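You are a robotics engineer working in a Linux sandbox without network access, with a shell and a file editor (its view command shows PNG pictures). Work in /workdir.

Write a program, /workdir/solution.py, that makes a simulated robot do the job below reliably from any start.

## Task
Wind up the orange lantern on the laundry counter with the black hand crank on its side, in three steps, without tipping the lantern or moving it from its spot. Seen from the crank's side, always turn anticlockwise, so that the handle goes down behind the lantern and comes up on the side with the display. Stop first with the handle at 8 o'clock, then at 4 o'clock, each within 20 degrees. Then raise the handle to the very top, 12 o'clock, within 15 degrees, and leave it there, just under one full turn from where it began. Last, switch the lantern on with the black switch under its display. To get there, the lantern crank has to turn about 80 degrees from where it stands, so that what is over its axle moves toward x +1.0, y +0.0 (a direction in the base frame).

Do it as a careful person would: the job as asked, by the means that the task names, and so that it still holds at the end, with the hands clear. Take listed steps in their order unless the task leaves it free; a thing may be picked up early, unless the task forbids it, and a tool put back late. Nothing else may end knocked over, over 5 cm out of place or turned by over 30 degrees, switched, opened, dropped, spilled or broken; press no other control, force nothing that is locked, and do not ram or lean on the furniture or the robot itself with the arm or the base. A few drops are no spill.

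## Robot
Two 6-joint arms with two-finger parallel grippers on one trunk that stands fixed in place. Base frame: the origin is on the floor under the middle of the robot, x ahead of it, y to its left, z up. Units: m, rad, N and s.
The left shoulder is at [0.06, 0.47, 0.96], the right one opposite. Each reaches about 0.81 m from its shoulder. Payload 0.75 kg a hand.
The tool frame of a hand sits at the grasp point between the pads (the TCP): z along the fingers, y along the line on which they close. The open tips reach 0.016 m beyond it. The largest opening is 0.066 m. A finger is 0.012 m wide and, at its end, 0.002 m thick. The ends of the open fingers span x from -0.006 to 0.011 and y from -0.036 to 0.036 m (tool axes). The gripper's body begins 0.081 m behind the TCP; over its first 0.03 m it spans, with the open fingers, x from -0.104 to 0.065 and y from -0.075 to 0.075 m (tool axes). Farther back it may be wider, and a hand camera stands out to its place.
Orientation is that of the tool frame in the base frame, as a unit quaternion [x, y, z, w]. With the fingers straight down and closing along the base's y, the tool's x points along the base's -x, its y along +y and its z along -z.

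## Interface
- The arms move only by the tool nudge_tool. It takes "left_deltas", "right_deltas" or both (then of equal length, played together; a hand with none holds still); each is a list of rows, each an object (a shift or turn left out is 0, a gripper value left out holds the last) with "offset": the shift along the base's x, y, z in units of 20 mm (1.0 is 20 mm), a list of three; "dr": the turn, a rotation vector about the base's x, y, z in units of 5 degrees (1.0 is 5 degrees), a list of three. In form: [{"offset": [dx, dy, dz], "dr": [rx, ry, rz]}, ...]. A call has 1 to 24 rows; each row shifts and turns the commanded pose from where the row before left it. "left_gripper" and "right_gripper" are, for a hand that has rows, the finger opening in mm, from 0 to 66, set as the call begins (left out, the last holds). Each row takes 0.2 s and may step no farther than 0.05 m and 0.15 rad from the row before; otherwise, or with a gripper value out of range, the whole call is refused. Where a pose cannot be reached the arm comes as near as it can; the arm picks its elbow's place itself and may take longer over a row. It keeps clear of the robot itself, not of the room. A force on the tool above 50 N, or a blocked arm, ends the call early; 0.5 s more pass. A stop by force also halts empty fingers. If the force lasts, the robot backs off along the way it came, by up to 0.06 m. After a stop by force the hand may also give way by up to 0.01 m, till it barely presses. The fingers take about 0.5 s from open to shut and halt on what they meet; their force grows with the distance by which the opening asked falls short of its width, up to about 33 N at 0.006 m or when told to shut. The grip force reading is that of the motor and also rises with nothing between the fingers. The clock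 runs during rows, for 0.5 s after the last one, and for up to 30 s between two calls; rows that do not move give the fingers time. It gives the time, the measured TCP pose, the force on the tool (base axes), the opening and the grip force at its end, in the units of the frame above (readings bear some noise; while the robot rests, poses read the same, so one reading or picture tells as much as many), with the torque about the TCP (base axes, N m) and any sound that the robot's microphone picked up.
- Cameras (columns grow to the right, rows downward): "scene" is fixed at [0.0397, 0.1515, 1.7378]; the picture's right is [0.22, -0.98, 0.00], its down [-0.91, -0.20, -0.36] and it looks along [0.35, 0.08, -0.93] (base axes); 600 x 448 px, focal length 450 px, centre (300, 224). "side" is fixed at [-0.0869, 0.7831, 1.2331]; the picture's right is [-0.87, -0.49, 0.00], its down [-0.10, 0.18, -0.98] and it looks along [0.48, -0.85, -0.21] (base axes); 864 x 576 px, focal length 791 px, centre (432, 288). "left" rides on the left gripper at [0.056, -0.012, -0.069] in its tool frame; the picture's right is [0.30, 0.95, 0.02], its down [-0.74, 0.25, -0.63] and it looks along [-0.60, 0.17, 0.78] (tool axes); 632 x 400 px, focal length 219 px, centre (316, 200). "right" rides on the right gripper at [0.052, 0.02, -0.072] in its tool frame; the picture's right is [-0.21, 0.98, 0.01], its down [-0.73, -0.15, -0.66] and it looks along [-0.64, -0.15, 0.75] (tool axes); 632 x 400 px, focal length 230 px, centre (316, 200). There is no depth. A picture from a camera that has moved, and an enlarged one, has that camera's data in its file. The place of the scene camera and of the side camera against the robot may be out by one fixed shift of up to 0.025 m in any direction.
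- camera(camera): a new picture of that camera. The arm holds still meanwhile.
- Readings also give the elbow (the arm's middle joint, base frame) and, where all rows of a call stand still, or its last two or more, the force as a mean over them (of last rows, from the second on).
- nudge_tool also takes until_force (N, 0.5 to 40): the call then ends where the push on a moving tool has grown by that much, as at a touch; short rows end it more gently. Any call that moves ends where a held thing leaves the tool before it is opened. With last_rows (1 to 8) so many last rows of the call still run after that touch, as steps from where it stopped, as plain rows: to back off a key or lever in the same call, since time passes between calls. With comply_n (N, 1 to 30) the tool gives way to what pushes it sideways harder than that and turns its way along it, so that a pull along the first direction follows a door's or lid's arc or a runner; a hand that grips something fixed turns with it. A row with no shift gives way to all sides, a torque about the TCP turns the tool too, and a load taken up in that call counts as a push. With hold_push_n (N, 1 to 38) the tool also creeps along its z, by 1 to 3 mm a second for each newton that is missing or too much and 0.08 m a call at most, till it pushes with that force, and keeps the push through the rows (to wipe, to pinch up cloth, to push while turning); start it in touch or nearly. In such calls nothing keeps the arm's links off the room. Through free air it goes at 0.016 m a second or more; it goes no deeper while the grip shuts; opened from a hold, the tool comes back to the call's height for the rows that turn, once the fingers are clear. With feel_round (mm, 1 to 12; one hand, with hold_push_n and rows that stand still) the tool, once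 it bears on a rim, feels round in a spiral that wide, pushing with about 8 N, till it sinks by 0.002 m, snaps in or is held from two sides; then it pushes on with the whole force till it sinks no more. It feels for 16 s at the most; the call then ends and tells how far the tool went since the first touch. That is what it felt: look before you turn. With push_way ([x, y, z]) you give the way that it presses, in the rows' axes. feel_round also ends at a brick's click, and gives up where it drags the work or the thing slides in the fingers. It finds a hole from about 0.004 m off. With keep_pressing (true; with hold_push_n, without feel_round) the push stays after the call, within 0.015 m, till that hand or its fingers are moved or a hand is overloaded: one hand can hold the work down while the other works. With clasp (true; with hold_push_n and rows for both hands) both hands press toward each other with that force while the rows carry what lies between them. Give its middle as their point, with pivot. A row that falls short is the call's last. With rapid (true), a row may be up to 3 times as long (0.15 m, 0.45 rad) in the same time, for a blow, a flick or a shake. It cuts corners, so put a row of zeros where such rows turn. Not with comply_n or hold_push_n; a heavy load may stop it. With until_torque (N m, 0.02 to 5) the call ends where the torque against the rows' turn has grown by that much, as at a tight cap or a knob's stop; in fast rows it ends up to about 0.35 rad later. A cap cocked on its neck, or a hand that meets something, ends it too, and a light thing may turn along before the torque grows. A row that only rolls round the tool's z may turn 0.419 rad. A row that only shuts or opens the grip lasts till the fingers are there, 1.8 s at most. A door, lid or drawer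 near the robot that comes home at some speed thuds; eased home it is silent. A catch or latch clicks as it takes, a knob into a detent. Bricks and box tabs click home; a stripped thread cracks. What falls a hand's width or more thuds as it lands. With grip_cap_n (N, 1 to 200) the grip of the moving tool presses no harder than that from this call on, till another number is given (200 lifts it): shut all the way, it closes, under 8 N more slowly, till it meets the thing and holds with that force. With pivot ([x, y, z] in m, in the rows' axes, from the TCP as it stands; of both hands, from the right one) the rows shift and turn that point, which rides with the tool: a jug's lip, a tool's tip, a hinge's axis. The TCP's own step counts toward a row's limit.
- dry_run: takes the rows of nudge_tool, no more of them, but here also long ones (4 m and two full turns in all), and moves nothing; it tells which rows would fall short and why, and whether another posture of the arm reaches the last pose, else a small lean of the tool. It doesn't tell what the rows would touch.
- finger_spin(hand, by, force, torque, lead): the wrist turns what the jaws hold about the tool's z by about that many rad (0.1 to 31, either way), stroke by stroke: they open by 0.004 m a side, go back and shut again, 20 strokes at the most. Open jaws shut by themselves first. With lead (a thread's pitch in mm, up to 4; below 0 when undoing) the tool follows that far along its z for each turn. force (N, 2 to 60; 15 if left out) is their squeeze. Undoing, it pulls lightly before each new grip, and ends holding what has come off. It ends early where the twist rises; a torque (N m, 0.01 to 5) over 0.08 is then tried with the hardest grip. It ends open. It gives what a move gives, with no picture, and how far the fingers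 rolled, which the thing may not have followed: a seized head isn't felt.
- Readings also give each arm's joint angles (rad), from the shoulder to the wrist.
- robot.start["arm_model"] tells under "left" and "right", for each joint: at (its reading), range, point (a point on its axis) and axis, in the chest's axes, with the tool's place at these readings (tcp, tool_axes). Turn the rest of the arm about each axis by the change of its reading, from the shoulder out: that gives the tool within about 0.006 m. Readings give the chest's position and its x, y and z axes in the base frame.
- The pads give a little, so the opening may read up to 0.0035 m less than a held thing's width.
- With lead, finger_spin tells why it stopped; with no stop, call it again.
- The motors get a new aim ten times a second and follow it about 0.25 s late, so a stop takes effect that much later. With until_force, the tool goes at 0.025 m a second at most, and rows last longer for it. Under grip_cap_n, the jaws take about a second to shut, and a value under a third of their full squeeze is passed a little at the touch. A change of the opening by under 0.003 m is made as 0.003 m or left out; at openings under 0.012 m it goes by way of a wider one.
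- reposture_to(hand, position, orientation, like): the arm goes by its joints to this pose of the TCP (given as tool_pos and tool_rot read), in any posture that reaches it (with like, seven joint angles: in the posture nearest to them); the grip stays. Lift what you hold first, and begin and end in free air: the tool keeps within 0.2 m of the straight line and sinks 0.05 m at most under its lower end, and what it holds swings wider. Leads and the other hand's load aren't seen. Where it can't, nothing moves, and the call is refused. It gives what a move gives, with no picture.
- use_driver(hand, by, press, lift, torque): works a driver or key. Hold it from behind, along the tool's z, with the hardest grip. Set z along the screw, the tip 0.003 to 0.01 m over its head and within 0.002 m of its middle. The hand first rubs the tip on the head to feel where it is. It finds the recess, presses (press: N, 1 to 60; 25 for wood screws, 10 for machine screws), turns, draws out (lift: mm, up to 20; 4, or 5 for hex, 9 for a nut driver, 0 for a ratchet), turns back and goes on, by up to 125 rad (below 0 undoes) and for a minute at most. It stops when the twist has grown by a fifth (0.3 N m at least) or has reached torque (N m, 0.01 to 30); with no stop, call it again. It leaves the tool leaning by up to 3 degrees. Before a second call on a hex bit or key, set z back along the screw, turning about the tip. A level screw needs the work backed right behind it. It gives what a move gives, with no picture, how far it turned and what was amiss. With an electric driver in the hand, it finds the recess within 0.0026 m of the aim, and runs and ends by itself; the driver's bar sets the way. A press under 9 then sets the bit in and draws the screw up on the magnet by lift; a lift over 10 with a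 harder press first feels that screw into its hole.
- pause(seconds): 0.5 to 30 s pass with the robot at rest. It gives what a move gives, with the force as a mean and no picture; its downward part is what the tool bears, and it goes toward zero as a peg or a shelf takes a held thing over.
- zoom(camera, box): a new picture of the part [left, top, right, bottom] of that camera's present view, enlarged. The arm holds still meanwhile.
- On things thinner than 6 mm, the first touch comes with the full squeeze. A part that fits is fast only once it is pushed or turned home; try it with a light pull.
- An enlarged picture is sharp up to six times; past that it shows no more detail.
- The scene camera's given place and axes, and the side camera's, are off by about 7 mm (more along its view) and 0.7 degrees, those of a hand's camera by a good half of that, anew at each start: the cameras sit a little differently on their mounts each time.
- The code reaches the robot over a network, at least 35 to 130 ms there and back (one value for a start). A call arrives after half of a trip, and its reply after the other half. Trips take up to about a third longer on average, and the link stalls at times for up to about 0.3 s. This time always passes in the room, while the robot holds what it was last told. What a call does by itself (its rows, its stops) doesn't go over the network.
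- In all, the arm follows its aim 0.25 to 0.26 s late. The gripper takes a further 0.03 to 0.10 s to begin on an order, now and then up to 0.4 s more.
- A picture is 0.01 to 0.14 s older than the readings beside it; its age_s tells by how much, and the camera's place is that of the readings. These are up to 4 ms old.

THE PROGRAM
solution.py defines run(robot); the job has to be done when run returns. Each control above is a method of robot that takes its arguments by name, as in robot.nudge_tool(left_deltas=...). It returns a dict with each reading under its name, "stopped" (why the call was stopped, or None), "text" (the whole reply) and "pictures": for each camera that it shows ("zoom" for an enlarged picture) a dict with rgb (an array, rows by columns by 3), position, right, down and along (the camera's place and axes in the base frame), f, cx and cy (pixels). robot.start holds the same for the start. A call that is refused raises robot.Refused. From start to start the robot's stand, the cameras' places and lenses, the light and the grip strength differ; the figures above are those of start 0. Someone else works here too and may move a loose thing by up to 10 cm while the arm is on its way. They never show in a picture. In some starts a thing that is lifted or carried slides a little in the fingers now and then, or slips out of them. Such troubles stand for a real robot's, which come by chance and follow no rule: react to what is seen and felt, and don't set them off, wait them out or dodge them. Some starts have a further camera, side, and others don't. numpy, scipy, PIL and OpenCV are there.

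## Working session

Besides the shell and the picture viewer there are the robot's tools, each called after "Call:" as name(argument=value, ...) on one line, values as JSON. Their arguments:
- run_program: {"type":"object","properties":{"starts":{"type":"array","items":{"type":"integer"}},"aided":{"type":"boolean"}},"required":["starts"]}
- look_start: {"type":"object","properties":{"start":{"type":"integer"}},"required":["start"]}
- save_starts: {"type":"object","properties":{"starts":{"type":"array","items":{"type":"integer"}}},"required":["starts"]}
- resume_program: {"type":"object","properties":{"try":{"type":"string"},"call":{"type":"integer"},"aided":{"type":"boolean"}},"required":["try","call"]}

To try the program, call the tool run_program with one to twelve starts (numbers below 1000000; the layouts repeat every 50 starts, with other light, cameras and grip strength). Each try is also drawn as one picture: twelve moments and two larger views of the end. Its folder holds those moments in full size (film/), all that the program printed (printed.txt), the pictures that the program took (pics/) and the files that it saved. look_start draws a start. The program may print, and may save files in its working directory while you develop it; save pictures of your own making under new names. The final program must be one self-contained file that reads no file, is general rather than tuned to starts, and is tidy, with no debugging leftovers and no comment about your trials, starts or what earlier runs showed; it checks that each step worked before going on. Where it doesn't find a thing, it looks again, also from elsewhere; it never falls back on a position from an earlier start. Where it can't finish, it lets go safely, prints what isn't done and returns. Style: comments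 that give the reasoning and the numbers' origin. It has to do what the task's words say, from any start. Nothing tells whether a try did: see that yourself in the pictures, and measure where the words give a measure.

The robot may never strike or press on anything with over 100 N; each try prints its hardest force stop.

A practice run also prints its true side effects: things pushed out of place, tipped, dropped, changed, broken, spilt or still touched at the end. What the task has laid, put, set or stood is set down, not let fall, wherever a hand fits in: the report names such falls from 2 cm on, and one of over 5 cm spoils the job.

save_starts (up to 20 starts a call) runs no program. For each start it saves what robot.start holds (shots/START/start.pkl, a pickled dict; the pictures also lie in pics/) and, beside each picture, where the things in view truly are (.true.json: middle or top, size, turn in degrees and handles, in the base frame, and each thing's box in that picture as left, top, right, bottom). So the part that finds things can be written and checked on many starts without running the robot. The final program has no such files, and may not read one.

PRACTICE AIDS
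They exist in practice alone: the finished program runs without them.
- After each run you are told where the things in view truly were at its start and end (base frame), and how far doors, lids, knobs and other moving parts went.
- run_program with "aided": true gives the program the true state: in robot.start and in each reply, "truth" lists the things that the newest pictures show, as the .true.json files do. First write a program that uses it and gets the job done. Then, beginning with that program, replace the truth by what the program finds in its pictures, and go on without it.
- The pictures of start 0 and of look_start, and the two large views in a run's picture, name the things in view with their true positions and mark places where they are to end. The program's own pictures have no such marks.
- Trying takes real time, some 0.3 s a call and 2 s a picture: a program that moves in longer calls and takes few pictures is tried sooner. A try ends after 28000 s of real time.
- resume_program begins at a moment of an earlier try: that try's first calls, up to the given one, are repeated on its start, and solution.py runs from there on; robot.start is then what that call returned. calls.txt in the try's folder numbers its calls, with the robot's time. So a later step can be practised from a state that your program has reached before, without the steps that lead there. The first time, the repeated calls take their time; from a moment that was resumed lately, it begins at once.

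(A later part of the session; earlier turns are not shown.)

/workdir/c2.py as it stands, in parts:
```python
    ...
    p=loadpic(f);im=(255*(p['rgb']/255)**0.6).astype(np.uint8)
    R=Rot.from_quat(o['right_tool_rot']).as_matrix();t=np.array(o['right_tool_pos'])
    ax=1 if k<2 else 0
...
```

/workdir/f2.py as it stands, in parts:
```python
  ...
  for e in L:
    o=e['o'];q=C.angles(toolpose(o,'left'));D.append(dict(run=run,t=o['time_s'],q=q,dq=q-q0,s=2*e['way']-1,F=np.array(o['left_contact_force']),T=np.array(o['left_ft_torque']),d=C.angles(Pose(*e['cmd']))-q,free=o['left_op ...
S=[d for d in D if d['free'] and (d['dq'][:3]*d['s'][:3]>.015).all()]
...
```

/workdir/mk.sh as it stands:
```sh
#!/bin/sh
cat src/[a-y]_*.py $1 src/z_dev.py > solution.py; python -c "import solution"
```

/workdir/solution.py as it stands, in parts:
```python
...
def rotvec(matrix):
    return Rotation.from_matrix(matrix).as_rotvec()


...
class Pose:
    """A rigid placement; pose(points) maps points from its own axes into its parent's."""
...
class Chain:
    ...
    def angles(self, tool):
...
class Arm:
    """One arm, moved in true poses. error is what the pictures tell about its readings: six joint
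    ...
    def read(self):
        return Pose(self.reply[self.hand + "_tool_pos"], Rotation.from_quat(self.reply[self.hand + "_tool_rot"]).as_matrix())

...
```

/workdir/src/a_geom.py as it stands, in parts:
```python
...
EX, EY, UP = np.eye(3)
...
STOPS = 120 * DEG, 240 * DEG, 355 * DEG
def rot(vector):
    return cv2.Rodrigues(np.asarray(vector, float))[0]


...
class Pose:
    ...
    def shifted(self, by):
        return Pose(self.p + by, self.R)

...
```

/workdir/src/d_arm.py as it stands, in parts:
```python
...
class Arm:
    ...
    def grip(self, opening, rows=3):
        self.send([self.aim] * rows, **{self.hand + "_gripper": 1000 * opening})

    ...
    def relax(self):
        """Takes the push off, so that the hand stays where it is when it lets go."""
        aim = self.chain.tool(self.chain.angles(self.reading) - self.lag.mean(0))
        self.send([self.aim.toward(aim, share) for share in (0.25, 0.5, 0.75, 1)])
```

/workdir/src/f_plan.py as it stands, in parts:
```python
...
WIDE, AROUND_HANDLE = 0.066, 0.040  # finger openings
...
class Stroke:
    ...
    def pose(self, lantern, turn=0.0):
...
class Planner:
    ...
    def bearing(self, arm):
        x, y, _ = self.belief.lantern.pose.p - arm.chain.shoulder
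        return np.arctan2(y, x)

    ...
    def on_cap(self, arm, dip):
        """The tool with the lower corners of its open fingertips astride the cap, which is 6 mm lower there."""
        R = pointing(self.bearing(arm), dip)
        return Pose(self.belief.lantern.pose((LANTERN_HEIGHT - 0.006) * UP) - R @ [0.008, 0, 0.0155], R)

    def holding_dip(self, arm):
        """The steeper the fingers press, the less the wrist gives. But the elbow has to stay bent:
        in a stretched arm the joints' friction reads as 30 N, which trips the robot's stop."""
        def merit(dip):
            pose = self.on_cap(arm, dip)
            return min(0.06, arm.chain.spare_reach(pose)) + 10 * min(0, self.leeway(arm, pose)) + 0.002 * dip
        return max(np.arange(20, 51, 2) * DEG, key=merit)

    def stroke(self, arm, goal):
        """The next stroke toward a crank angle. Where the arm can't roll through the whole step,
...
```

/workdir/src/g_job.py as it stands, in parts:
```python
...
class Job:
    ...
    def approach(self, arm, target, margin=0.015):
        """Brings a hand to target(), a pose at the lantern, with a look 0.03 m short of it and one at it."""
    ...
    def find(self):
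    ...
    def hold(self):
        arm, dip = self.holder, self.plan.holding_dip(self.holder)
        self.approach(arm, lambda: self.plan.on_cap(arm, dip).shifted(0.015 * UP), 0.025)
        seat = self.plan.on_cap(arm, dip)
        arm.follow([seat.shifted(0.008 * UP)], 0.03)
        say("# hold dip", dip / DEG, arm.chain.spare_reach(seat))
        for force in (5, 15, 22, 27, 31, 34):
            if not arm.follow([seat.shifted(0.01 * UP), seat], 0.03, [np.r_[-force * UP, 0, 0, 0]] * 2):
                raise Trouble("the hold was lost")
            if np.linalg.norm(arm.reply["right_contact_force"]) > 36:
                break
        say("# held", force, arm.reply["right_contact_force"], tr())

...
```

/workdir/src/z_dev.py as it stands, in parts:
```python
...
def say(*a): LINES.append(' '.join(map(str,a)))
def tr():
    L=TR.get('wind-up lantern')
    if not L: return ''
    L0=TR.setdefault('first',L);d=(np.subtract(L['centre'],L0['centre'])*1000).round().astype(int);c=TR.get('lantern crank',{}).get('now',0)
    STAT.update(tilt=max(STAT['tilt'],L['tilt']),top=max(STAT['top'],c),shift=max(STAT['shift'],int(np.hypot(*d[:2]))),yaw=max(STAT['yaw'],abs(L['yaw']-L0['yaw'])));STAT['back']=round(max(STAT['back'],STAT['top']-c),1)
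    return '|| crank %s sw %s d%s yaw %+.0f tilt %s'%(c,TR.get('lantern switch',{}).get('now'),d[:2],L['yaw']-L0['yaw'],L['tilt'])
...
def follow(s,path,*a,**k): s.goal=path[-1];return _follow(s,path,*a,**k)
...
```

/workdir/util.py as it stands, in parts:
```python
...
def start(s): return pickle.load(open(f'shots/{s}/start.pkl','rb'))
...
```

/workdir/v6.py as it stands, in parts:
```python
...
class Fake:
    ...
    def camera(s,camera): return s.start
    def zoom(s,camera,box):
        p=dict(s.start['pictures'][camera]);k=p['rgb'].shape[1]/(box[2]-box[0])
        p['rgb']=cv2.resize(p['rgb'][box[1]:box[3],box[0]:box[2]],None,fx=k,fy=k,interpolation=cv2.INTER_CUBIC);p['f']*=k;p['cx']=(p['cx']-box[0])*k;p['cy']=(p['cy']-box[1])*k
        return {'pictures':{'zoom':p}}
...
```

View /workdir/pics/a.png

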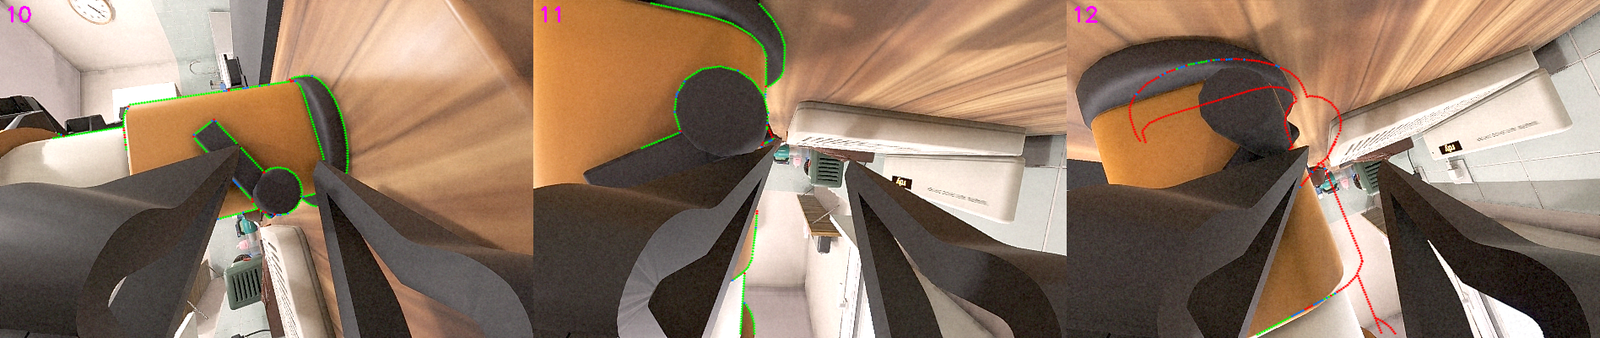

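```bash
cd /workdir && ls runs/021_start1/film && python -c "
from PIL import Image
import glob
f=sorted(glob.glob('runs/021_start1/film/*'))
a=Image.open(f[-1]);print(a.size)
b=Image.open('runs/021_start1/film.png').crop((100,700,340,900)).resize((720,600),Image.LANCZOS)
w,h=a.size
a=a.crop((int(w*.09),int(h*.25),int(w*.54),int(h*.75))).resize((720,600),Image.LANCZOS)
m=Image.new('RGB',(1440,600));m.paste(a,(0,0));m.paste(b,(720,0));m.save('pics/a.png')"; cat shots/1/pics/*scene*.true.json 2>/dev/null | head -c 1800 || ls shots/1
```

```text
00_0s.png
01_9s.png
02_28s.png
03_49s.png
04_69s.png
05_90s.png
06_106s.png
07_133s.png
08_161s.png
09_190s.png
10_234s.png
11_278s.png
(640, 400)
{"time_s": 0.0, "things": [{"name": "lantern crank", "centre": [0.506, 0.106, 0.98], "handles": [[0.514, 0.117, 0.989]], "moves": "turns", "axis": [0.08, 1.0, 0.0], "pivot": [0.483, 0.097, 0.954], "now": 40.0, "shut_open": [0.0, 360.0], "box": [155, 234, 202, 267]}, {"name": "lantern switch", "centre": [0.43, 0.051, 0.919], "handles": [[0.425, 0.051, 0.927]], "moves": "turns", "axis": [0.08, 1.0, 0.0], "pivot": [0.432, 0.051, 0.919], "now": -10.0, "shut_open": [-10.0, 10.0], "box": [236, 217, 244, 232]}, {"name": "wind-up lantern", "centre": [0.48, 0.047, 0.985], "size": [0.112, 0.112, 0.222], "yaw": -94.0, "tilt": 0, "foot_top_z": [0.874, 1.096], "box": [145, 152, 247, 259]}, {"name": "canvas shoe", "centre": [0.411, -0.297, 0.911], "size": [0.096, 0.277, 0.074], "yaw": -8.0, "tilt": 0, "foot_top_z": [0.874, 0.948], "box": [251, 0, 325, 86]}, {"name": "hand towel", "centre": [0.571, 0.517, 0.936], "corners": [[0.737, 0.519, 1.053], [0.417, 0.553, 0.88], [0.398, 0.509, 0.818], [0.736, 0.488, 1.058]], "top_z": 1.061, "own_corners": [[0.398, 0.509, 0.818], [0.72, 0.492, 0.807], [0.733, 0.507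, 0.839], [0.42, 0.553, 0.819]], "lies_open": 0.12}, {"name": "tea towel", "centre": [0.699, 0.421, 1.188], "corners": [[0.839, 0.425, 1.217], [0.569, 0.453, 1.2], [0.554, 0.429, 1.111], [0.834, 0.394, 1.276]], "top_z": 1.295, "own_corners": [[0.555, 0.431, 1.085], [0.826, 0.394, 1.094], [0.838, 0.422, 1.087], [0.567, 0.449, 1.096]], "lies_open": 0.12}]}
```

View /workdir/pics/a.png

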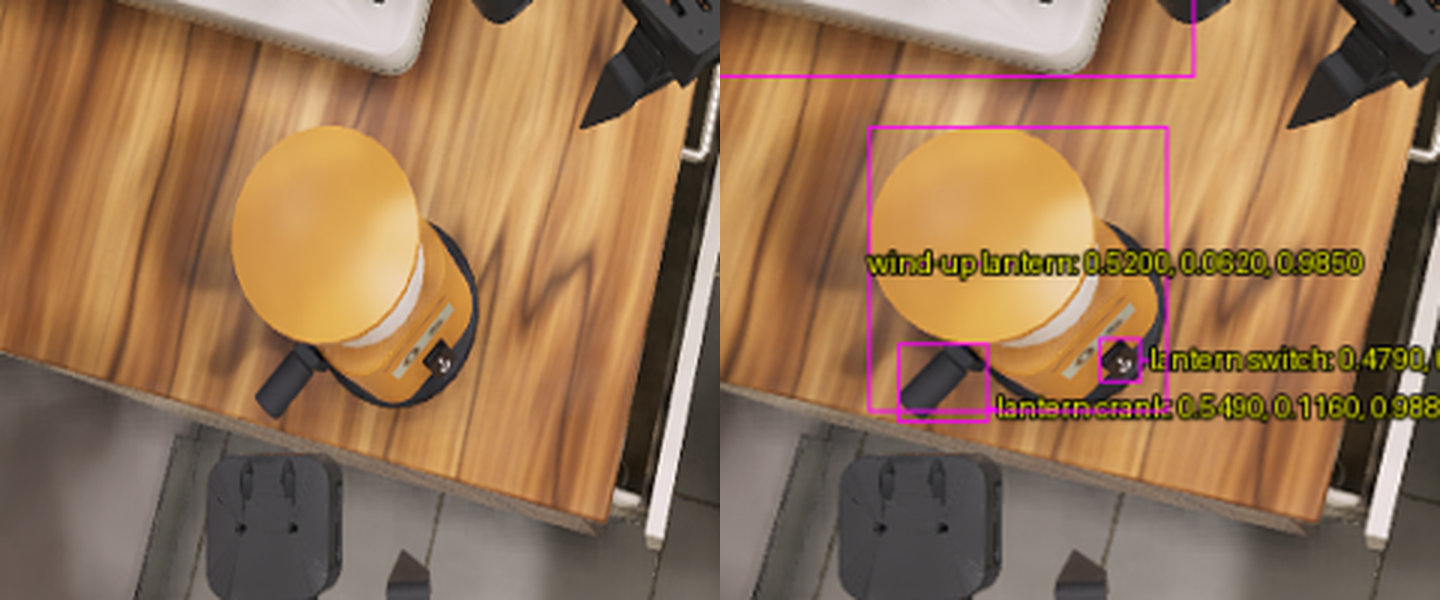

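```bash
cd /workdir && cat > x1.py <<'P'

def run(robot):
    job=Job(robot);job.find()
    arm=job.holder;dip=job.plan.holding_dip(arm)
    job.approach(arm, lambda: job.plan.on_cap(arm, dip).shifted(0.015 * UP), 0.025)
    seat = job.plan.on_cap(arm, dip)
    arm.follow([seat.shifted(0.008 * UP)], 0.03)
    for force in (5, 15, 22, 27, 30):
        arm.follow([seat.shifted(0.01 * UP), seat], 0.03, [np.r_[-force * UP, 0, 0, 0]] * 2)
    arm=job.worker;arm.grip(AROUND_HANDLE)
    job.stroke(STOPS[0])
    st=job.plan.stroke(arm,STOPS[1]);job.approach(arm,lambda:st.pose(job.lantern));arm.grip(0,4)
    soft=rot((job.plan.bearing(arm)+np.pi/2)*UP)@EX
    for sign in (1,-1):
        c0=np.array(TR['wind-up lantern']['centre'])
        for f in np.arange(2,23,2):
            here=arm.pose()
            if f==2: p0=here
            arm.follow([p0,p0],0.03,[np.r_[sign*f*soft,0,0,0]]*2)
            o=arm.reply
            say('# f',sign*f,'read %.1f'%(-np.array(o['left_contact_force'])@soft),o['left_contact_force'],(arm.pose().p-p0.p)*1000,'H',o['right_contact_force'],(np.array(o['right_tool_pos'])-job.holder.reading.p)*1000,tr())
            if np.linalg.norm(TR['wind-up lantern']['centre']-c0)>0.006: break
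        arm.relax();say('# relaxed',tr())
P
./mk.sh x1.py
```

```text
(no output)
```

Call:
run_program(starts=[1], aided=true)

```text
start 1: the program ran to its end; ended at 92 s after 68 calls; force stops 0; side effects: lantern is still touched; lantern crank is still touched; picture: runs/022_start1/film.png
truly, at the start (base frame, m): lantern crank middle [0.506, 0.106, 0.98], turned to 40.0 degrees (shut 0.0, open 360.0); lantern switch middle [0.43, 0.051, 0.919], turned to -10.0 degrees (shut -10.0, open 10.0); wind-up lantern middle [0.48, 0.047, 0.985], turned -94.0 degrees; canvas shoe middle [0.411, -0.297, 0.911], turned -8.0 degrees; hand towel middle [0.571, 0.517, 0.936], its own corners [[0.398, 0.509, 0.818], [0.72, 0.492, 0.807], [0.733, 0.507, 0.839], [0.42, 0.553, 0.819]], 12% lying open; tea towel middle [0.699, 0.421, 1.188], its own corners [[0.555, 0.431, 1.085], [0.826, 0.394, 1.094], [0.838, 0.422, 1.087], [0.567, 0.449, 1.096]], 12% lying open
truly, at the end (base frame, m): lantern crank middle [0.515, 0.103, 0.937], turned to 119.4 degrees (shut 0.0, open 360.0); lantern switch middle [0.432, 0.049, 0.919], turned to -10.0 degrees (shut -10.0, open 10.0); wind-up lantern middle [0.481, 0.045, 0.985], turned -95.0 degrees; succulent middle [0.871, 0.037, 0.929], turned 15.0 degrees; hand towel middle [0.571, 0.517, 0.936], its own corners [[0.398, 0.509, 0.818], [0.72, 0.492, 0.807], [0.733, 0.507, 0.839], [0.42, 0.553, 0.819]], 12% lying open; shoe dryer middle [0.685, -0.248, 0.944], turned -95.0 degrees; canvas shoe middle [0.411, -0.297, 0.911], turned -8.0 degrees; sewing drawer middle [0.522, -0.194, 0.64], slid to 0.0 (shut 0.0, open 0.39); tea towel middle [0.699, 0.421, 1.188], its own corners [[0.555, 0.431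, 1.085], [0.826, 0.394, 1.094], [0.838, 0.422, 1.087], [0.567, 0.449, 1.096]], 12% lying open
truly, parts that move: lantern crank turns from 0 (shut) to 360 (open) degrees: 40 at the start, 40 to 120.2 on the way, 119.4 at the end; lantern switch turns from -10 (shut) to 10 (open) degrees: -10 at the start, -10 to -10 on the way, -10 at the end; sewing drawer slides from 0 (shut) to 390 (open) mm: 0 at the start, 0 to 0 on the way, 0 at the end
{'tilt': 0, 'back': 0.8, 'top': 120.2, 'shift': 2, 'yaw': 1.0, 't': 91.9} || crank 119.4 sw -10.0 d[ 1 -2] yaw -1 tilt 0
```

```bash
cd /workdir && grep '^#' runs/022_start1/trace.txt | cut -c1-200
```

```text
#   sweep q0.68 crank 120.3 sup 0.53 106 || crank 120.2 sw -10.0 d[ 1 -2] yaw -1 tilt 0
# f 2 read -1.1 [4.2, -2.7, -0.6] [ 0.1 -0.1  0.1] H [0.8, 0.0, 34.4] [ 1.2 -1.3 -0.1] || crank 120.2 sw -10.0 d[ 1 -2] yaw -1 tilt 0
# f 4 read 1.1 [-1.5, -0.1, -1.3] [ 0.1 -0.3  0.1] H [2.0, 0.2, 34.4] [ 1.2 -1.3 -0.1] || crank 120.2 sw -10.0 d[ 1 -2] yaw -1 tilt 0
# f 6 read 4.0 [-3.0, -2.7, -2.3] [-0.  -0.5  0.2] H [0.8, 1.5, 34.5] [ 1.2 -1.3 -0.1] || crank 120.2 sw -10.0 d[ 1 -2] yaw -1 tilt 0
# f 8 read 9.9 [-11.1, -2.8, -3.9] [ 0.  -0.6  0.2] H [1.7, 1.0, 34.9] [ 1.2 -1.3 -0.1] || crank 120.1 sw -10.0 d[ 1 -2] yaw -1 tilt 0
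# f 10 read 8.7 [-7.5, -4.8, -2.4] [ 0.  -0.6  0.2] H [1.9, 0.7, 33.6] [ 1.2 -1.3 -0.1] || crank 120.1 sw -10.0 d[ 1 -2] yaw -1 tilt 0
# f 12 read 6.9 [-0.3, -9.5, -0.3] [ 0.  -0.7  0.2] H [2.9, 0.9, 34.0] [ 1.2 -1.3 -0.1] || crank 120.1 sw -10.0 d[ 1 -2] yaw -1 tilt 0
# f 14 read 7.7 [1.1, -12.0, -0.3] [ 0.  -0.7  0.2] H [3.4, 3.0, 33.7] [ 1.2 -1.3 -0.1] || crank 120.0 sw -10.0 d[ 1 -2] yaw -1 tilt 0
# f 16 read 9.2 [1.3, -14.4, 0.2] [-0.2 -0.6  0.3] H [3.4, 2.8, 33.5] [ 1.2 -1.3 -0.1] || crank 120.0 sw -10.0 d[ 1 -2] yaw -1 tilt 0
# f 18 read 10.7 [-1.3, -13.9, 0.3] [-0.  -0.7  0.4] H [2.8, 2.5, 33.0] [ 1.2 -1.3 -0.1] || crank 120.0 sw -10.0 d[ 1 -2] yaw -1 tilt 0
# f 20 read 12.3 [-0.9, -16.5, 0.3] [ 0.4 -0.8  0.7] H [3.2, 2.7, 32.4] [ 1.3 -1.4 -0.1] || crank 119.6 sw -10.0 d[ 1 -2] yaw -1 tilt 0
# f 22 read 18.7 [-12.2, -14.3, -1.3] [ 0.4 -1.   0.7] H [4.3, 4.0, 32.7] [ 1.3 -1.4 -0.1] || crank 119.5 sw -10.0 d[ 1 -2] yaw -1 tilt 0
# relaxed || crank 119.5 sw -10.0 d[ 1 -2] yaw -1 tilt 0
# f -2 read 0.6 [-5.6, 4.8, -3.5] [ 0.1  0.1 -0.3] H [1.4, -0.5, 35.4] [ 1.3 -1.4  0. ] || crank 119.5 sw -10.0 d[ 1 -2] yaw -1 tilt 0
# f -4 read -0.5 [-3.2, 3.9, -2.7] [ 0.1  0.1 -0.3] H [0.4, -0.5, 33.4] [ 1.3 -1.4  0. ] || crank 119.5 sw -10.0 d[ 1 -2] yaw -1 tilt 0
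# f -6 read -4.5 [2.3, 4.1, -2.5] [ 0.1  0.2 -0.3] H [0.9, -1.2, 35.2] [ 1.3 -1.4  0. ] || crank 119.5 sw -10.0 d[ 1 -2] yaw -1 tilt 0
# f -8 read -5.9 [3.0, 5.4, -3.3] [ 0.1  0.3 -0.3] H [-0.2, -1.4, 35.2] [ 1.3 -1.4  0. ] || crank 119.4 sw -10.0 d[ 1 -2] yaw -1 tilt 0
# f -10 read -11.8 [13.3, 3.3, -1.9] [ 0.1  0.3 -0.6] H [-0.3, -0.9, 35.9] [ 1.3 -1.3  0. ] || crank 119.4 sw -10.0 d[ 1 -2] yaw -1 tilt 0
# f -12 read -15.7 [18.5, 3.6, -0.2] [ 0.1  0.4 -0.6] H [0.0, -0.9, 35.1] [ 1.3 -1.3  0. ] || crank 119.4 sw -10.0 d[ 1 -2] yaw -1 tilt 0
# f -14 read -15.1 [16.2, 5.1, -1.9] [ 0.1  0.5 -0.6] H [-0.8, -0.9, 35.7] [ 1.3 -1.3  0. ] || crank 119.4 sw -10.0 d[ 1 -2] yaw -1 tilt 0
# f -16 read -12.6 [6.3, 11.5, -3.9] [ 0.2  0.5 -0.6] H [-1.3, -1.4, 34.8] [ 1.3 -1.4  0. ] || crank 119.4 sw -10.0 d[ 1 -2] yaw -1 tilt 0
# f -18 read -18.5 [19.7, 6.4, -2.7] [ 0.2  0.6 -0.6] H [0.0, -2.5, 35.3] [ 1.2 -1.4  0. ] || crank 119.4 sw -10.0 d[ 1 -2] yaw -1 tilt 0
# f -20 read -18.4 [15.6, 10.4, -3.5] [ 0.2  0.6 -0.5] H [-0.9, -2.0, 35.3] [ 1.2 -1.4  0. ] || crank 119.4 sw -10.0 d[ 1 -2] yaw -1 tilt 0
# f -22 read -21.6 [21.0, 9.5, -2.4] [ 0.2  0.8 -0.6] H [-1.0, -2.1, 35.9] [ 1.1 -1.4  0. ] || crank 119.4 sw -10.0 d[ 1 -2] yaw -1 tilt 0
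# relaxed || crank 119.4 sw -10.0 d[ 1 -2] yaw -1 tilt 0
```

```bash
cd /workdir && awk '/^137.9|^138/,/^165/' runs/021_start1/trace.txt | cut -c1-190 | head -32; grep -n " 15[5-9]\.\| 160\." runs/021_start1/calls.txt; python - <<'P'
import pickle,numpy as np
import solution as S
np.set_printoptions(precision=3,suppress=True,linewidth=200)
L=[e for e in pickle.load(open('runs/021_start1/log.pkl','rb')) if 'o' in e]
st=pickle.load(open('shots/1/start.pkl','rb'))
class F: start=st
a=S.Arm(F,'left')
for e in L:
    o=e['o'];a.reply=o;r=a.read()
    if 150<o['time_s']<162: print(o['time_s'],r.p,(e['cmd'][0]-r.p)*1000,a.chain.angles(r),a.chain.angles(r)-a.chain.angles(S.Pose(*e['cmd'])),e['way'],o['left_ft_torque']);lag=e['lag']
print(lag)
P
```

```text
138.2 l 3  err [ 1.8 -1.3 -3. ] [ 0.2 -0.   0.6] F [-23   6   2] w 0.0166 || crank 324.0 sw -10.0 d[-1  2] yaw -1 tilt 0
      aimed 89.2 turned 89.3 rolled 109.9 est 324.6 P [12.2 -6.2 -5.4] felt [-0.3  2.3  1.4] 1 r 41.6 a 74.7 H [ 4.  3. 30.]
139.4 l 3  err [ 3.1  0.1 -6.4] [1.2 0.2 0.6] F [-14   4   4] w 0.017 || crank 324.2 sw -10.0 d[2 2] yaw -3 tilt 0
      aimed 97.3 turned 97.6 rolled 118.6 est 333.0 P [12.2 -7.3 -6.1] felt [-9.2  4.6  2.6] 1 r 38.1 a 76.2 H [ 4.  4. 30.]
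140.7 l 3  err [ 2.9  1.5 -9.8] [1.6 1.1 0.6] F [1 5 5] w 0.017 || crank 324.3 sw -10.0 d[6 1] yaw -6 tilt 0
      aimed 105.6 turned 105.9 rolled 128.3 est 341.3 P [12.  -8.  -7.4] felt [ 1.2 -2.  -4.8] 1 r 35.0 a 77.6 H [ 4.  2. 32.]
142.2 l 4  err [ 2.8  1.6 -9.7] [1.5 1.3 0.6] F [ 9 -3  0] w 0.017 || crank 324.3 sw -10.0 d[6 1] yaw -6 tilt 0
143.6 l 3 {'left_gripper': 40.0} err [  2.5   1.6 -10.7] [1.8 1.2 0.5] F [ 0 -1 -1] w 0.0398 || crank 324.3 sw -10.0 d[6 1] yaw -6 tilt 0
   pic 16 q0.61 n371 [ 7.  -0.9  0.4] [  0.    0.3  -5.  -16. ] crank 325.3 sup 0.60 102 || crank 324.3 sw -10.0 d[6 1] yaw -6 tilt 0
#   sweep q0.61 crank 325.3 sup 0.60 102 || crank 324.3 sw -10.0 d[6 1] yaw -6 tilt 0
STROKE 46/18:30 e11
154.0 l 31  err [-0.6  1.4  0.8] [ 0.1 -0.   0.2] F [18 -8  0] w 0.0398 || crank 324.3 sw -10.0 d[6 1] yaw -6 tilt 0
   pic 17 q0.67 n464 [ 1.3  1.6 -0.2] [-0.  -0.2 -0.7 -0.4] crank 324.9 sup 0.64 92 || crank 324.3 sw -10.0 d[6 1] yaw -6 tilt 0
156.1 l 3  err [-1.6  0.1  0.1] [0.  0.1 0.3] F [-15   6  -2] w 0.0398 || crank 324.3 sw -10.0 d[6 1] yaw -6 tilt 0
157.8 l 4 {'left_gripper': 0} err [-0.9  0.5  0.8] [-0.1 -0.   0.2] F [-12   5   1] w 0.0157 || crank 324.3 sw -10.0 d[6 2] yaw -5 tilt 0
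159.2 l 4  err [11.1 13.1 -3.7] [ 0.7 -0.7  1.4] F [-22  13  -9] w 0.0154 || crank 325.5 sw -10.0 d[19 14] yaw -7 tilt 0
      aimed 8.0 turned 16.6 rolled 7.8 est 338.0 P [11.9  0.   0. ] felt [ 7.2  2.7 -5.7] 1 r 39.4 a 91.1 H [-1. -5. 28.]
160.7 l 4  err [ 9.5 15.  -5.6] [ 1.3 -1.1  0.4] F [-25  15  -6] w 0.0154 || crank 331.4 sw -10.0 d[23 15] yaw -8 tilt 0
      aimed 24.6 turned 32.5 rolled 15.4 est 353.9 P [ 8.5 -1.4  2.9] felt [ 5.3  0.5 -6. ] 1 r 39.8 a 92.7 H [-0. -5. 28.]
162.1 l 4  err [ 9.3 15.  -5.7] [ 1.3 -1.   0.4] F [-5  2 -3] w 0.0154 || crank 331.5 sw -10.0 d[23 15] yaw -8 tilt 0
163.6 l 3 {'left_gripper': 40.0} err [ 9.2 15.5 -6. ] [ 1.4 -1.   0.4] F [ 8 -3  2] w 0.0403 || crank 331.5 sw -10.0 d[23 15] yaw -8 tilt 0
   pic 18 q0.66 n503 [18.1 13.   0.8] [ -0.1  -0.   -2.7 -21.8] crank 332.1 sup 0.64 99 || crank 331.5 sw -10.0 d[23 15] yaw -8 tilt 0
#   sweep q0.66 crank 332.1 sup 0.64 99 || crank 331.5 sw -10.0 d[23 15] yaw -8 tilt 0
STROKE 46/18:23 e11
168.3 l 7  err [ 1.   3.1 -1.8] [0.3 0.  0.3] F [19 -8  1] w 0.0403 || crank 331.5 sw -10.0 d[23 15] yaw -8 tilt 0
   pic 19 q0.66 n495 [ 0.9  1.  -0.5] [ 0.1 -0.1  0.1 -0.1] crank 332.0 sup 0.64 103 || crank 331.5 sw -10.0 d[23 15] yaw -8 tilt 0
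170.2 l 2  err [-0.3 -0.5  0.6] [-0.3 -0.  -0. ] F [12 -5 -3] w 0.0403 || crank 331.5 sw -10.0 d[23 15] yaw -8 tilt 0
171.8 l 4 {'left_gripper': 0} err [-0.8 -1.   0.6] [-0.2 -0.  -0. ] F [10 -4 -1] w 0.0158 || crank 331.4 sw -10.0 d[23 15] yaw -8 tilt 0
173.3 l 4  err [-0.3  2.  -3.4] [ 0.4 -0.1  0. ] F [-23   9   0] w 0.0154 || crank 331.4 sw -10.0 d[25 16] yaw -10 tilt 0
      aimed 8.0 turned 5.5 rolled 8.4 est 334.0 P [5.3 0.  0. ] felt [ 1.9 -4.5 -0.7] 1 r 42.9 a 76.7 H [-0. -4. 26.]
174.6 l 3  err [ 0.5  1.9 -3.5] [ 0.5 -0.5 -0.3] F [-26   8  -3] w 0.015 || crank 335.0 sw -10.0 d[26 16] yaw -11 tilt 0
      aimed 13.5 turned 12.4 rolled 16.4 est 340.9 P [6.3 2.2 0.4] felt [ 1.6 -2.6  1.5] 1 r 42.4 a 76.8 H [ 0. -4. 27.]
99:99 156.1 s nudge_tool
100:100 157.8 s nudge_tool
101:101 159.2 s nudge_tool
102:102 160.7 s nudge_tool
154.0 [0.466 0.119 0.983] [-1.071 -2.068 23.003] [-0.494  0.567  1.31  -0.788  0.968  1.801] [ 0.003  0.038  0.007  0.005 -0.001  0.005] [0 0 1 0 0 1] [0.16, 0.24, -0.25]
156.1 [0.467 0.12  0.982] [ 4.15  -0.208  8.745] [-0.489  0.576  1.302 -0.795  0.977  1.819] [-0.006  0.     0.023  0.005 -0.014  0.001] [1 1 0 0 1 1] [0.06, -0.28, 0.23]
157.8 [0.468 0.12  0.982] [ 3.45  -0.608  8.045] [-0.487  0.576  1.3   -0.797  0.979  1.822] [-0.004  0.001  0.021  0.003 -0.012  0.005] [1 1 0 0 1 1] [0.09, -0.33, 0.25]
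159.2 [0.485 0.134 0.982] [ 2.056 -7.72  22.193] [-0.443  0.653  1.152 -0.731  1.139  1.665] [ 0.006  0.017  0.031  0.02  -0.003  0.032] [1 1 0 1 1 0] [-0.37, -0.45, 0.13]
160.7 [0.496 0.136 0.985] [ 3.524 -4.901 12.515] [-0.425  0.761  0.95  -0.694  1.327  1.524] [ 0.001  0.002  0.027  0.018 -0.001  0.046] [1 1 0 1 1 0] [-0.24, -0.59, -0.13]
[[ 0.003  0.04   0.02   0.005 -0.001  0.006]
 [-0.006  0.003  0.005 -0.001 -0.011  0.003]]
```

View /workdir/runs/021_start1/film/08_161s.png

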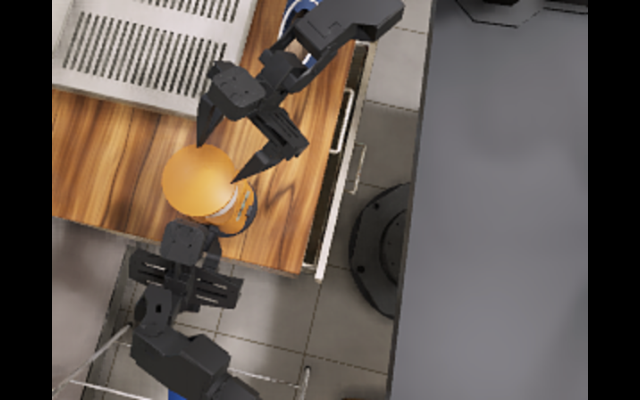

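```bash
cd /workdir && python - <<'P'
import pickle,numpy as np
import solution as S
L=[e for e in pickle.load(open('runs/021_start1/log.pkl','rb')) if 'o' in e]
c={round(e['o']['time_s'],1):S.Pose(*e['cmd']) for e in L}
a,b=c[157.8],c[159.2]
open('x2.py','w').write(f'''
def run(robot):
    d=np.array({((b.p-a.p)/0.02).tolist()});r=np.array({(S.rotvec(b.R@a.R.T)/5/S.DEG).tolist()})
    o0=robot.start
    for k in range(10):
        o=robot.nudge_tool(left_deltas=[dict(offset=(d/10).tolist(),dr=(r/10).tolist())])
        say('#',k,np.subtract(o['left_tool_pos'],o0['left_tool_pos'])*1000,o['left_contact_force'],o['left_ft_torque'],'H',np.subtract(o['right_tool_pos'],o0['right_tool_pos'])*1000,o['right_contact_force'],o['right_opening'],TR['wind-up lantern']['centre'],tr())
''')
P
./mk.sh x2.py
```

```text
(no output)
```

Call:
resume_program(try="021_start1", call=100, aided=true)

```text
start 1: the program ran to its end; ended at 167 s after 10 calls; force stops 0; side effects: lantern is still touched; lantern crank is still touched; picture: runs/023_start1/film.png
truly, at the start (base frame, m): lantern crank middle [0.506, 0.106, 0.98], turned to 40.0 degrees (shut 0.0, open 360.0); lantern switch middle [0.43, 0.051, 0.919], turned to -10.0 degrees (shut -10.0, open 10.0); wind-up lantern middle [0.48, 0.047, 0.985], turned -94.0 degrees; canvas shoe middle [0.411, -0.297, 0.911], turned -8.0 degrees; hand towel middle [0.571, 0.517, 0.936], its own corners [[0.398, 0.509, 0.818], [0.72, 0.492, 0.807], [0.733, 0.507, 0.839], [0.42, 0.553, 0.819]], 12% lying open; tea towel middle [0.699, 0.421, 1.188], its own corners [[0.555, 0.431, 1.085], [0.826, 0.394, 1.094], [0.838, 0.422, 1.087], [0.567, 0.449, 1.096]], 12% lying open
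truly, at the end (base frame, m): lantern crank middle [0.489, 0.123, 0.982], turned to 325.9 degrees (shut 0.0, open 360.0); lantern switch middle [0.449, 0.068, 0.919], turned to -10.0 degrees (shut -10.0, open 10.0); wind-up lantern middle [0.497, 0.06, 0.985], turned -100.0 degrees; hand towel middle [0.571, 0.517, 0.936], its own corners [[0.398, 0.509, 0.818], [0.72, 0.492, 0.807], [0.733, 0.507, 0.839], [0.42, 0.553, 0.819]], 12% lying open; canvas shoe middle [0.411, -0.297, 0.911], turned -8.0 degrees; succulent middle [0.871, 0.037, 0.929], turned 15.0 degrees; tea towel middle [0.699, 0.421, 1.188], its own corners [[0.555, 0.431, 1.085], [0.826, 0.394, 1.094], [0.838, 0.422, 1.087], [0.567, 0.449, 1.096]], 12% lying open; shoe dryer middle [0.685, -0.248, 0.944], turned -95.0 degrees
truly, parts that move: lantern crank turns from 0 (shut) to 360 (open) degrees: 40 at the start, 40 to 325.9 on the way, 325.9 at the end; lantern switch turns from -10 (shut) to 10 (open) degrees: -10 at the start, -10 to -10 on the way, -10 at the end; sewing drawer slides from 0 (shut) to 390 (open) mm: 0 at the start, 0 to 0 on the way, 0 at the end
{'tilt': 0, 'back': 0, 'top': 325.9, 'shift': 15, 'yaw': 2.0, 't': 166.5} || crank 325.9 sw -10.0 d[11 11] yaw -1 tilt 0
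```

```bash
cd /workdir && grep '^#' runs/023_*/trace.txt | cut -c1-220
```

```text
# 0 [ 0.2  0.2 -0.1] [-17.0, 7.1, -2.9] [-0.19, -0.3, 0.21] H [0. 0. 0.] [3.8, 1.3, 32.1] 0.0659 [0.486, 0.049, 0.985] || crank 324.3 sw -10.0 d[0 0] yaw +0 tilt 0
# 1 [ 0.3  0.3 -0.1] [-18.9, 8.1, -1.5] [0.0, -0.38, 0.3] H [0. 0. 0.] [3.3, 1.2, 30.9] 0.0659 [0.486, 0.049, 0.985] || crank 324.3 sw -10.0 d[0 0] yaw +0 tilt 0
# 2 [ 1.6  1.2 -0.3] [-20.6, 9.7, -3.9] [-0.23, -0.38, 0.16] H [ 0.1 -0.1 -0.1] [3.5, 2.1, 30.5] 0.0659 [0.486, 0.05, 0.985] || crank 324.3 sw -10.0 d[0 1] yaw +0 tilt 0
# 3 [ 1.9  1.5 -0.3] [-21.2, 9.7, -5.0] [-0.21, -0.39, 0.12] H [ 0.1 -0.2 -0.1] [3.6, 1.7, 31.8] 0.0659 [0.486, 0.05, 0.985] || crank 324.4 sw -10.0 d[0 1] yaw +0 tilt 0
# 4 [ 3.4  2.8 -0.5] [-19.5, 7.3, -5.8] [-0.05, -0.5, 0.08] H [ 0.1 -0.3 -0.3] [2.8, 1.0, 30.1] 0.0659 [0.487, 0.051, 0.985] || crank 324.4 sw -10.0 d[1 2] yaw -1 tilt 0
# 5 [ 5.4  4.7 -0.4] [-21.1, 10.4, -7.0] [-0.14, -0.41, -0.08] H [ 0.1 -0.5 -0.7] [2.3, 0.5, 30.4] 0.0659 [0.489, 0.052, 0.985] || crank 324.4 sw -10.0 d[3 3] yaw -1 tilt 0
# 6 [ 8.7  7.4 -0.3] [-20.7, 11.3, -7.7] [-0.11, -0.47, 0.02] H [ 0.  -1.2 -1.4] [0.4, -2.5, 29.8] 0.0659 [0.491, 0.055, 0.985] || crank 324.5 sw -10.0 d[5 6] yaw -2 tilt 0
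# 7 [14.  12.3 -0.6] [-22.7, 14.7, -8.3] [-0.31, -0.45, 0.12] H [ 0.7 -2.6 -3.6] [-1.5, -4.8, 28.6] 0.0659 [0.497, 0.06, 0.985] || crank 324.5 sw -10.0 d[11 11] yaw -1 tilt 0
# 8 [14.9 12.4 -0.2] [-22.2, 13.9, -10.1] [-0.26, -0.53, 0.11] H [ 0.7 -2.6 -3.6] [-1.2, -5.6, 28.7] 0.0659 [0.497, 0.06, 0.985] || crank 325.2 sw -10.0 d[11 11] yaw -1 tilt 0
# 9 [15.4 12.5  0.2] [-22.0, 11.9, -10.7] [-0.19, -0.5, -0.03] H [ 0.7 -2.6 -3.6] [-1.5, -5.0, 28.2] 0.0659 [0.497, 0.06, 0.985] || crank 325.9 sw -10.0 d[11 11] yaw -1 tilt 0
```

```bash
cd /workdir && cat > x2.py <<'P'

def run(robot):
    o0=robot.start
    robot.camera(camera='right');robot.zoom(camera='scene',box=[290,120,430,225])
    for k in range(12):
        o=robot.nudge_tool(left_deltas=[dict(offset=[-0.67*0.125,-0.74*0.125,0],dr=[0,0,-0.053])])
        say('#',k,np.subtract(o['left_tool_pos'],o0['left_tool_pos'])*1000,o['left_contact_force'],o['left_ft_torque'],'H',np.subtract(o['right_tool_pos'],o0['right_tool_pos'])*1000,o['right_contact_force'],o['right_opening'],TR['wind-up lantern']['centre'],tr())
P
./mk.sh x2.py
```

```text
(no output)
```

Call:
resume_program(try="021_start1", call=100, aided=true)

```text
start 1: the program ran to its end; ended at 168 s after 14 calls; force stops 0; side effects: lantern is still touched; lantern crank is still touched; picture: runs/024_start1/film.png
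truly, at the start (base frame, m): lantern crank middle [0.506, 0.106, 0.98], turned to 40.0 degrees (shut 0.0, open 360.0); lantern switch middle [0.43, 0.051, 0.919], turned to -10.0 degrees (shut -10.0, open 10.0); wind-up lantern middle [0.48, 0.047, 0.985], turned -94.0 degrees; canvas shoe middle [0.411, -0.297, 0.911], turned -8.0 degrees; hand towel middle [0.571, 0.517, 0.936], its own corners [[0.398, 0.509, 0.818], [0.72, 0.492, 0.807], [0.733, 0.507, 0.839], [0.42, 0.553, 0.819]], 12% lying open; tea towel middle [0.699, 0.421, 1.188], its own corners [[0.555, 0.431, 1.085], [0.826, 0.394, 1.094], [0.838, 0.422, 1.087], [0.567, 0.449, 1.096]], 12% lying open
truly, at the end (base frame, m): lantern crank middle [0.475, 0.112, 0.982], turned to 324.2 degrees (shut 0.0, open 360.0); lantern switch middle [0.437, 0.056, 0.919], turned to -10.0 degrees (shut -10.0, open 10.0); wind-up lantern middle [0.486, 0.049, 0.985], turned -98.0 degrees; canvas shoe middle [0.411, -0.297, 0.911], turned -8.0 degrees; hand towel middle [0.571, 0.517, 0.936], its own corners [[0.398, 0.509, 0.818], [0.72, 0.492, 0.807], [0.733, 0.507, 0.839], [0.42, 0.553, 0.819]], 12% lying open; succulent middle [0.871, 0.037, 0.929], turned 15.0 degrees; shoe dryer middle [0.685, -0.248, 0.944], turned -95.0 degrees; tea towel middle [0.699, 0.421, 1.188], its own corners [[0.555, 0.431, 1.085], [0.826, 0.394, 1.094], [0.838, 0.422, 1.087], [0.567, 0.449, 1.096]], 12% lying open
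truly, parts that move: lantern crank turns from 0 (shut) to 360 (open) degrees: 40 at the start, 40 to 324.3 on the way, 324.2 at the end; lantern switch turns from -10 (shut) to 10 (open) degrees: -10 at the start, -10 to -10 on the way, -10 at the end
{'tilt': 0, 'back': 0.1, 'top': 324.3, 'shift': 0, 'yaw': 1.0, 't': 168.3} || crank 324.2 sw -10.0 d[0 0] yaw +1 tilt 0
```

```bash
cd /workdir && grep '^#' runs/024_*/trace.txt | cut -c1-220; ls runs/024_*/pics runs/021_start1/pics | grep right.png; python -c "
from PIL import Image
import glob
f=[sorted(glob.glob('runs/021_start1/pics/0*right.png'))[-1],sorted(glob.glob('runs/024*/pics/*right.png'))[-1],sorted(glob.glob('runs/024*/pics/*zoom.png'))[-1]];print(f)
m=Image.new('RGB',(1864,450))
for i,x in enumerate(f): m.paste(Image.open(x),(632*i,0))
m.save('pics/a.png')"
```

```text
# 0 [0.  0.1 0. ] [-14.9, 7.7, -0.5] [-0.25, -0.39, 0.48] H [0. 0. 0.] [3.7, 1.2, 32.2] 0.0661 [0.486, 0.049, 0.985] || crank 324.3 sw -10.0 d[0 0] yaw +0 tilt 0
# 1 [ 0.1  0.2 -0.1] [-5.6, 5.4, 0.7] [0.06, -0.05, 0.15] H [0. 0. 0.] [3.3, 1.6, 31.7] 0.0661 [0.486, 0.049, 0.985] || crank 324.3 sw -10.0 d[0 0] yaw +0 tilt 0
# 2 [ 0.1  0.2 -0.1] [-12.8, 9.6, 0.4] [0.04, -0.37, 0.37] H [0. 0. 0.] [3.3, 0.8, 32.2] 0.0661 [0.486, 0.049, 0.985] || crank 324.3 sw -10.0 d[0 0] yaw +0 tilt 0
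# 3 [ 0.1  0.3 -0.1] [-10.9, 11.1, -0.6] [0.05, -0.2, 0.24] H [0. 0. 0.] [2.3, 1.1, 32.9] 0.0661 [0.486, 0.049, 0.985] || crank 324.3 sw -10.0 d[0 0] yaw +0 tilt 0
# 4 [ 0.1  0.4 -0.1] [-10.7, 11.9, 0.2] [-0.07, -0.14, 0.29] H [0.1 0.  0. ] [3.2, 1.3, 32.5] 0.0661 [0.486, 0.049, 0.985] || crank 324.3 sw -10.0 d[0 0] yaw +0 tilt 0
# 5 [ 0.1  0.5 -0.2] [-4.5, 12.6, 0.2] [-0.11, 0.28, -0.07] H [0.1 0.  0. ] [3.0, 0.2, 31.9] 0.0661 [0.486, 0.049, 0.985] || crank 324.3 sw -10.0 d[0 0] yaw +0 tilt 0
# 6 [ 0.1  0.5 -0.2] [-6.5, 13.8, -0.1] [-0.26, 0.07, 0.23] H [ 0.1 -0.1  0. ] [2.6, 0.7, 32.4] 0.0661 [0.486, 0.049, 0.985] || crank 324.3 sw -10.0 d[0 0] yaw +0 tilt 0
# 7 [ 0.2  0.5 -0.2] [-8.0, 16.6, -0.4] [-0.23, 0.25, 0.01] H [ 0.1 -0.1  0. ] [2.4, 0.9, 32.3] 0.0661 [0.486, 0.049, 0.985] || crank 324.3 sw -10.0 d[0 0] yaw +0 tilt 0
# 8 [ 0.3  0.5 -0.2] [-13.5, 20.5, 0.3] [-0.36, -0.19, 0.55] H [ 0.2 -0.2  0. ] [3.5, 0.7, 31.9] 0.0661 [0.486, 0.049, 0.985] || crank 324.3 sw -10.0 d[0 0] yaw +0 tilt 0
# 9 [ 0.5  0.6 -0.4] [0.1, 16.5, 2.5] [-0.25, 0.29, 0.08] H [ 0.2 -0.2  0. ] [2.2, 0.3, 32.9] 0.0661 [0.486, 0.049, 0.985] || crank 324.3 sw -10.0 d[0 0] yaw +0 tilt 0
# 10 [ 0.4  0.5 -0.4] [-10.2, 22.4, -0.4] [-0.36, -0.05, 0.49] H [ 0.3 -0.3  0. ] [3.1, 0.3, 32.2] 0.0661 [0.486, 0.049, 0.985] || crank 324.3 sw -10.0 d[0 0] yaw +0 tilt 0
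# 11 [ 0.2  0.2 -0.6] [0.8, 19.2, 2.6] [-0.27, 0.25, 0.2] H [ 0.6 -0.7  0. ] [2.1, -0.7, 33.0] 0.0661 [0.486, 0.049, 0.985] || crank 324.2 sw -10.0 d[0 0] yaw +1 tilt 0
000_right.png
009_right.png
011_right.png
014_right.png
197_right.png
125_right.png
['runs/021_start1/pics/014_right.png', 'runs/024_start1/pics/125_right.png', 'runs/024_start1/pics/126_zoom.png']
```

View /workdir/pics/a.png

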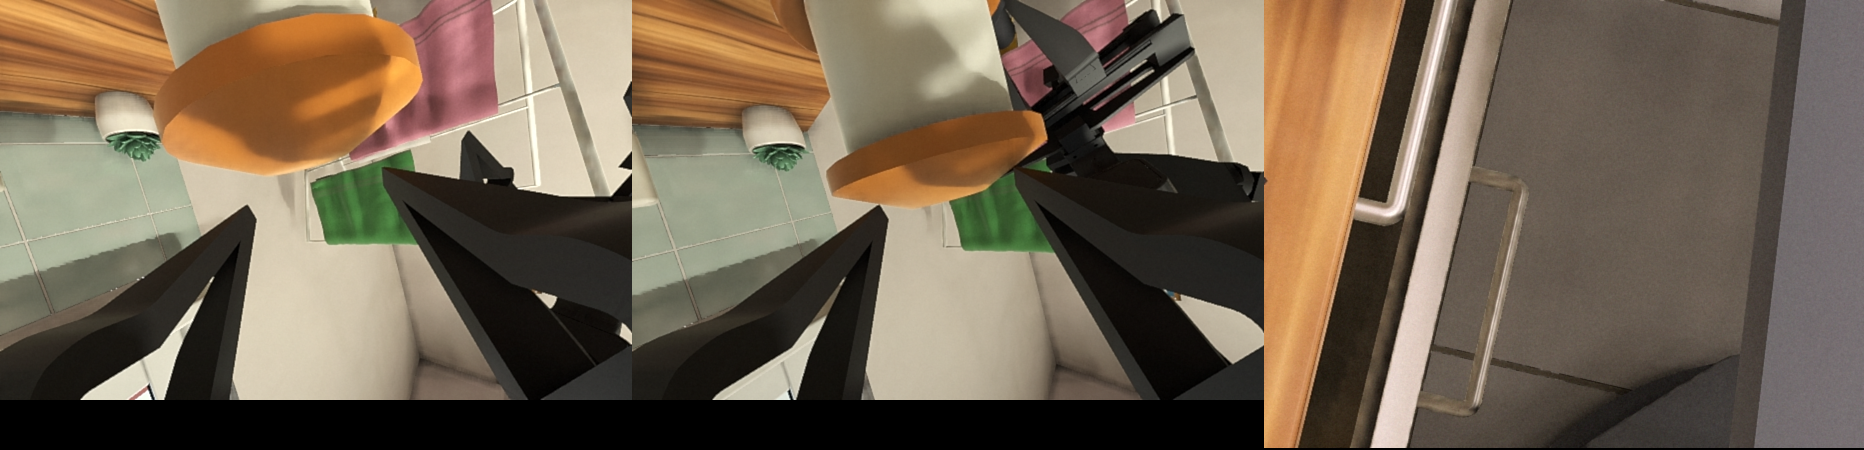

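```bash
cd /workdir && cat > x2.py <<'P'

def run(robot):
    o0=robot.start
    robot.zoom(camera='scene',box=[125,120,265,225])
    if 'side' in o0['pictures'] or 1:
        try: robot.camera(camera='side')
        except Exception as e: print(e)
    for k in range(10):
        o=robot.nudge_tool(left_deltas=[dict(offset=[0.65*0.125,0.76*0.125,0],dr=[0,0,0.053])])
        say('#',k,np.subtract(o['left_tool_pos'],o0['left_tool_pos'])*1000,o['left_contact_force'],o['left_ft_torque'],'H',np.subtract(o['right_tool_pos'],o0['right_tool_pos'])*1000,o['right_contact_force'],o['right_ft_torque'],TR['wind-up lantern']['foot_top_z'],tr())
P
./mk.sh x2.py
```

```text
(no output)
```

Call:
resume_program(try="021_start1", call=100, aided=true)

```text
start 1: the program ran to its end; ended at 167 s after 12 calls; force stops 0; side effects: lantern is still touched; lantern crank is still touched; picture: runs/025_start1/film.png
truly, at the start (base frame, m): lantern crank middle [0.506, 0.106, 0.98], turned to 40.0 degrees (shut 0.0, open 360.0); lantern switch middle [0.43, 0.051, 0.919], turned to -10.0 degrees (shut -10.0, open 10.0); wind-up lantern middle [0.48, 0.047, 0.985], turned -94.0 degrees; canvas shoe middle [0.411, -0.297, 0.911], turned -8.0 degrees; hand towel middle [0.571, 0.517, 0.936], its own corners [[0.398, 0.509, 0.818], [0.72, 0.492, 0.807], [0.733, 0.507, 0.839], [0.42, 0.553, 0.819]], 12% lying open; tea towel middle [0.699, 0.421, 1.188], its own corners [[0.555, 0.431, 1.085], [0.826, 0.394, 1.094], [0.838, 0.422, 1.087], [0.567, 0.449, 1.096]], 12% lying open
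truly, at the end (base frame, m): lantern crank middle [0.485, 0.125, 0.982], turned to 324.4 degrees (shut 0.0, open 360.0); lantern switch middle [0.447, 0.069, 0.919], turned to -10.0 degrees (shut -10.0, open 10.0); wind-up lantern middle [0.495, 0.062, 0.985], turned -98.0 degrees; hand towel middle [0.571, 0.517, 0.936], its own corners [[0.398, 0.509, 0.818], [0.72, 0.492, 0.807], [0.733, 0.507, 0.839], [0.42, 0.553, 0.819]], 12% lying open; canvas shoe middle [0.411, -0.297, 0.911], turned -8.0 degrees; succulent middle [0.871, 0.037, 0.929], turned 15.0 degrees; tea towel middle [0.699, 0.421, 1.188], its own corners [[0.555, 0.431, 1.085], [0.826, 0.394, 1.094], [0.838, 0.422, 1.087], [0.567, 0.449, 1.096]], 12% lying open; shoe dryer middle [0.685, -0.248, 0.944], turned -95.0 degrees
truly, parts that move: lantern crank turns from 0 (shut) to 360 (open) degrees: 40 at the start, 40 to 324.4 on the way, 324.4 at the end; lantern switch turns from -10 (shut) to 10 (open) degrees: -10 at the start, -10 to -10 on the way, -10 at the end
{'tilt': 0, 'back': 0, 'top': 324.4, 'shift': 15, 'yaw': 1.0, 't': 166.6} || crank 324.4 sw -10.0 d[ 9 13] yaw +1 tilt 0
```

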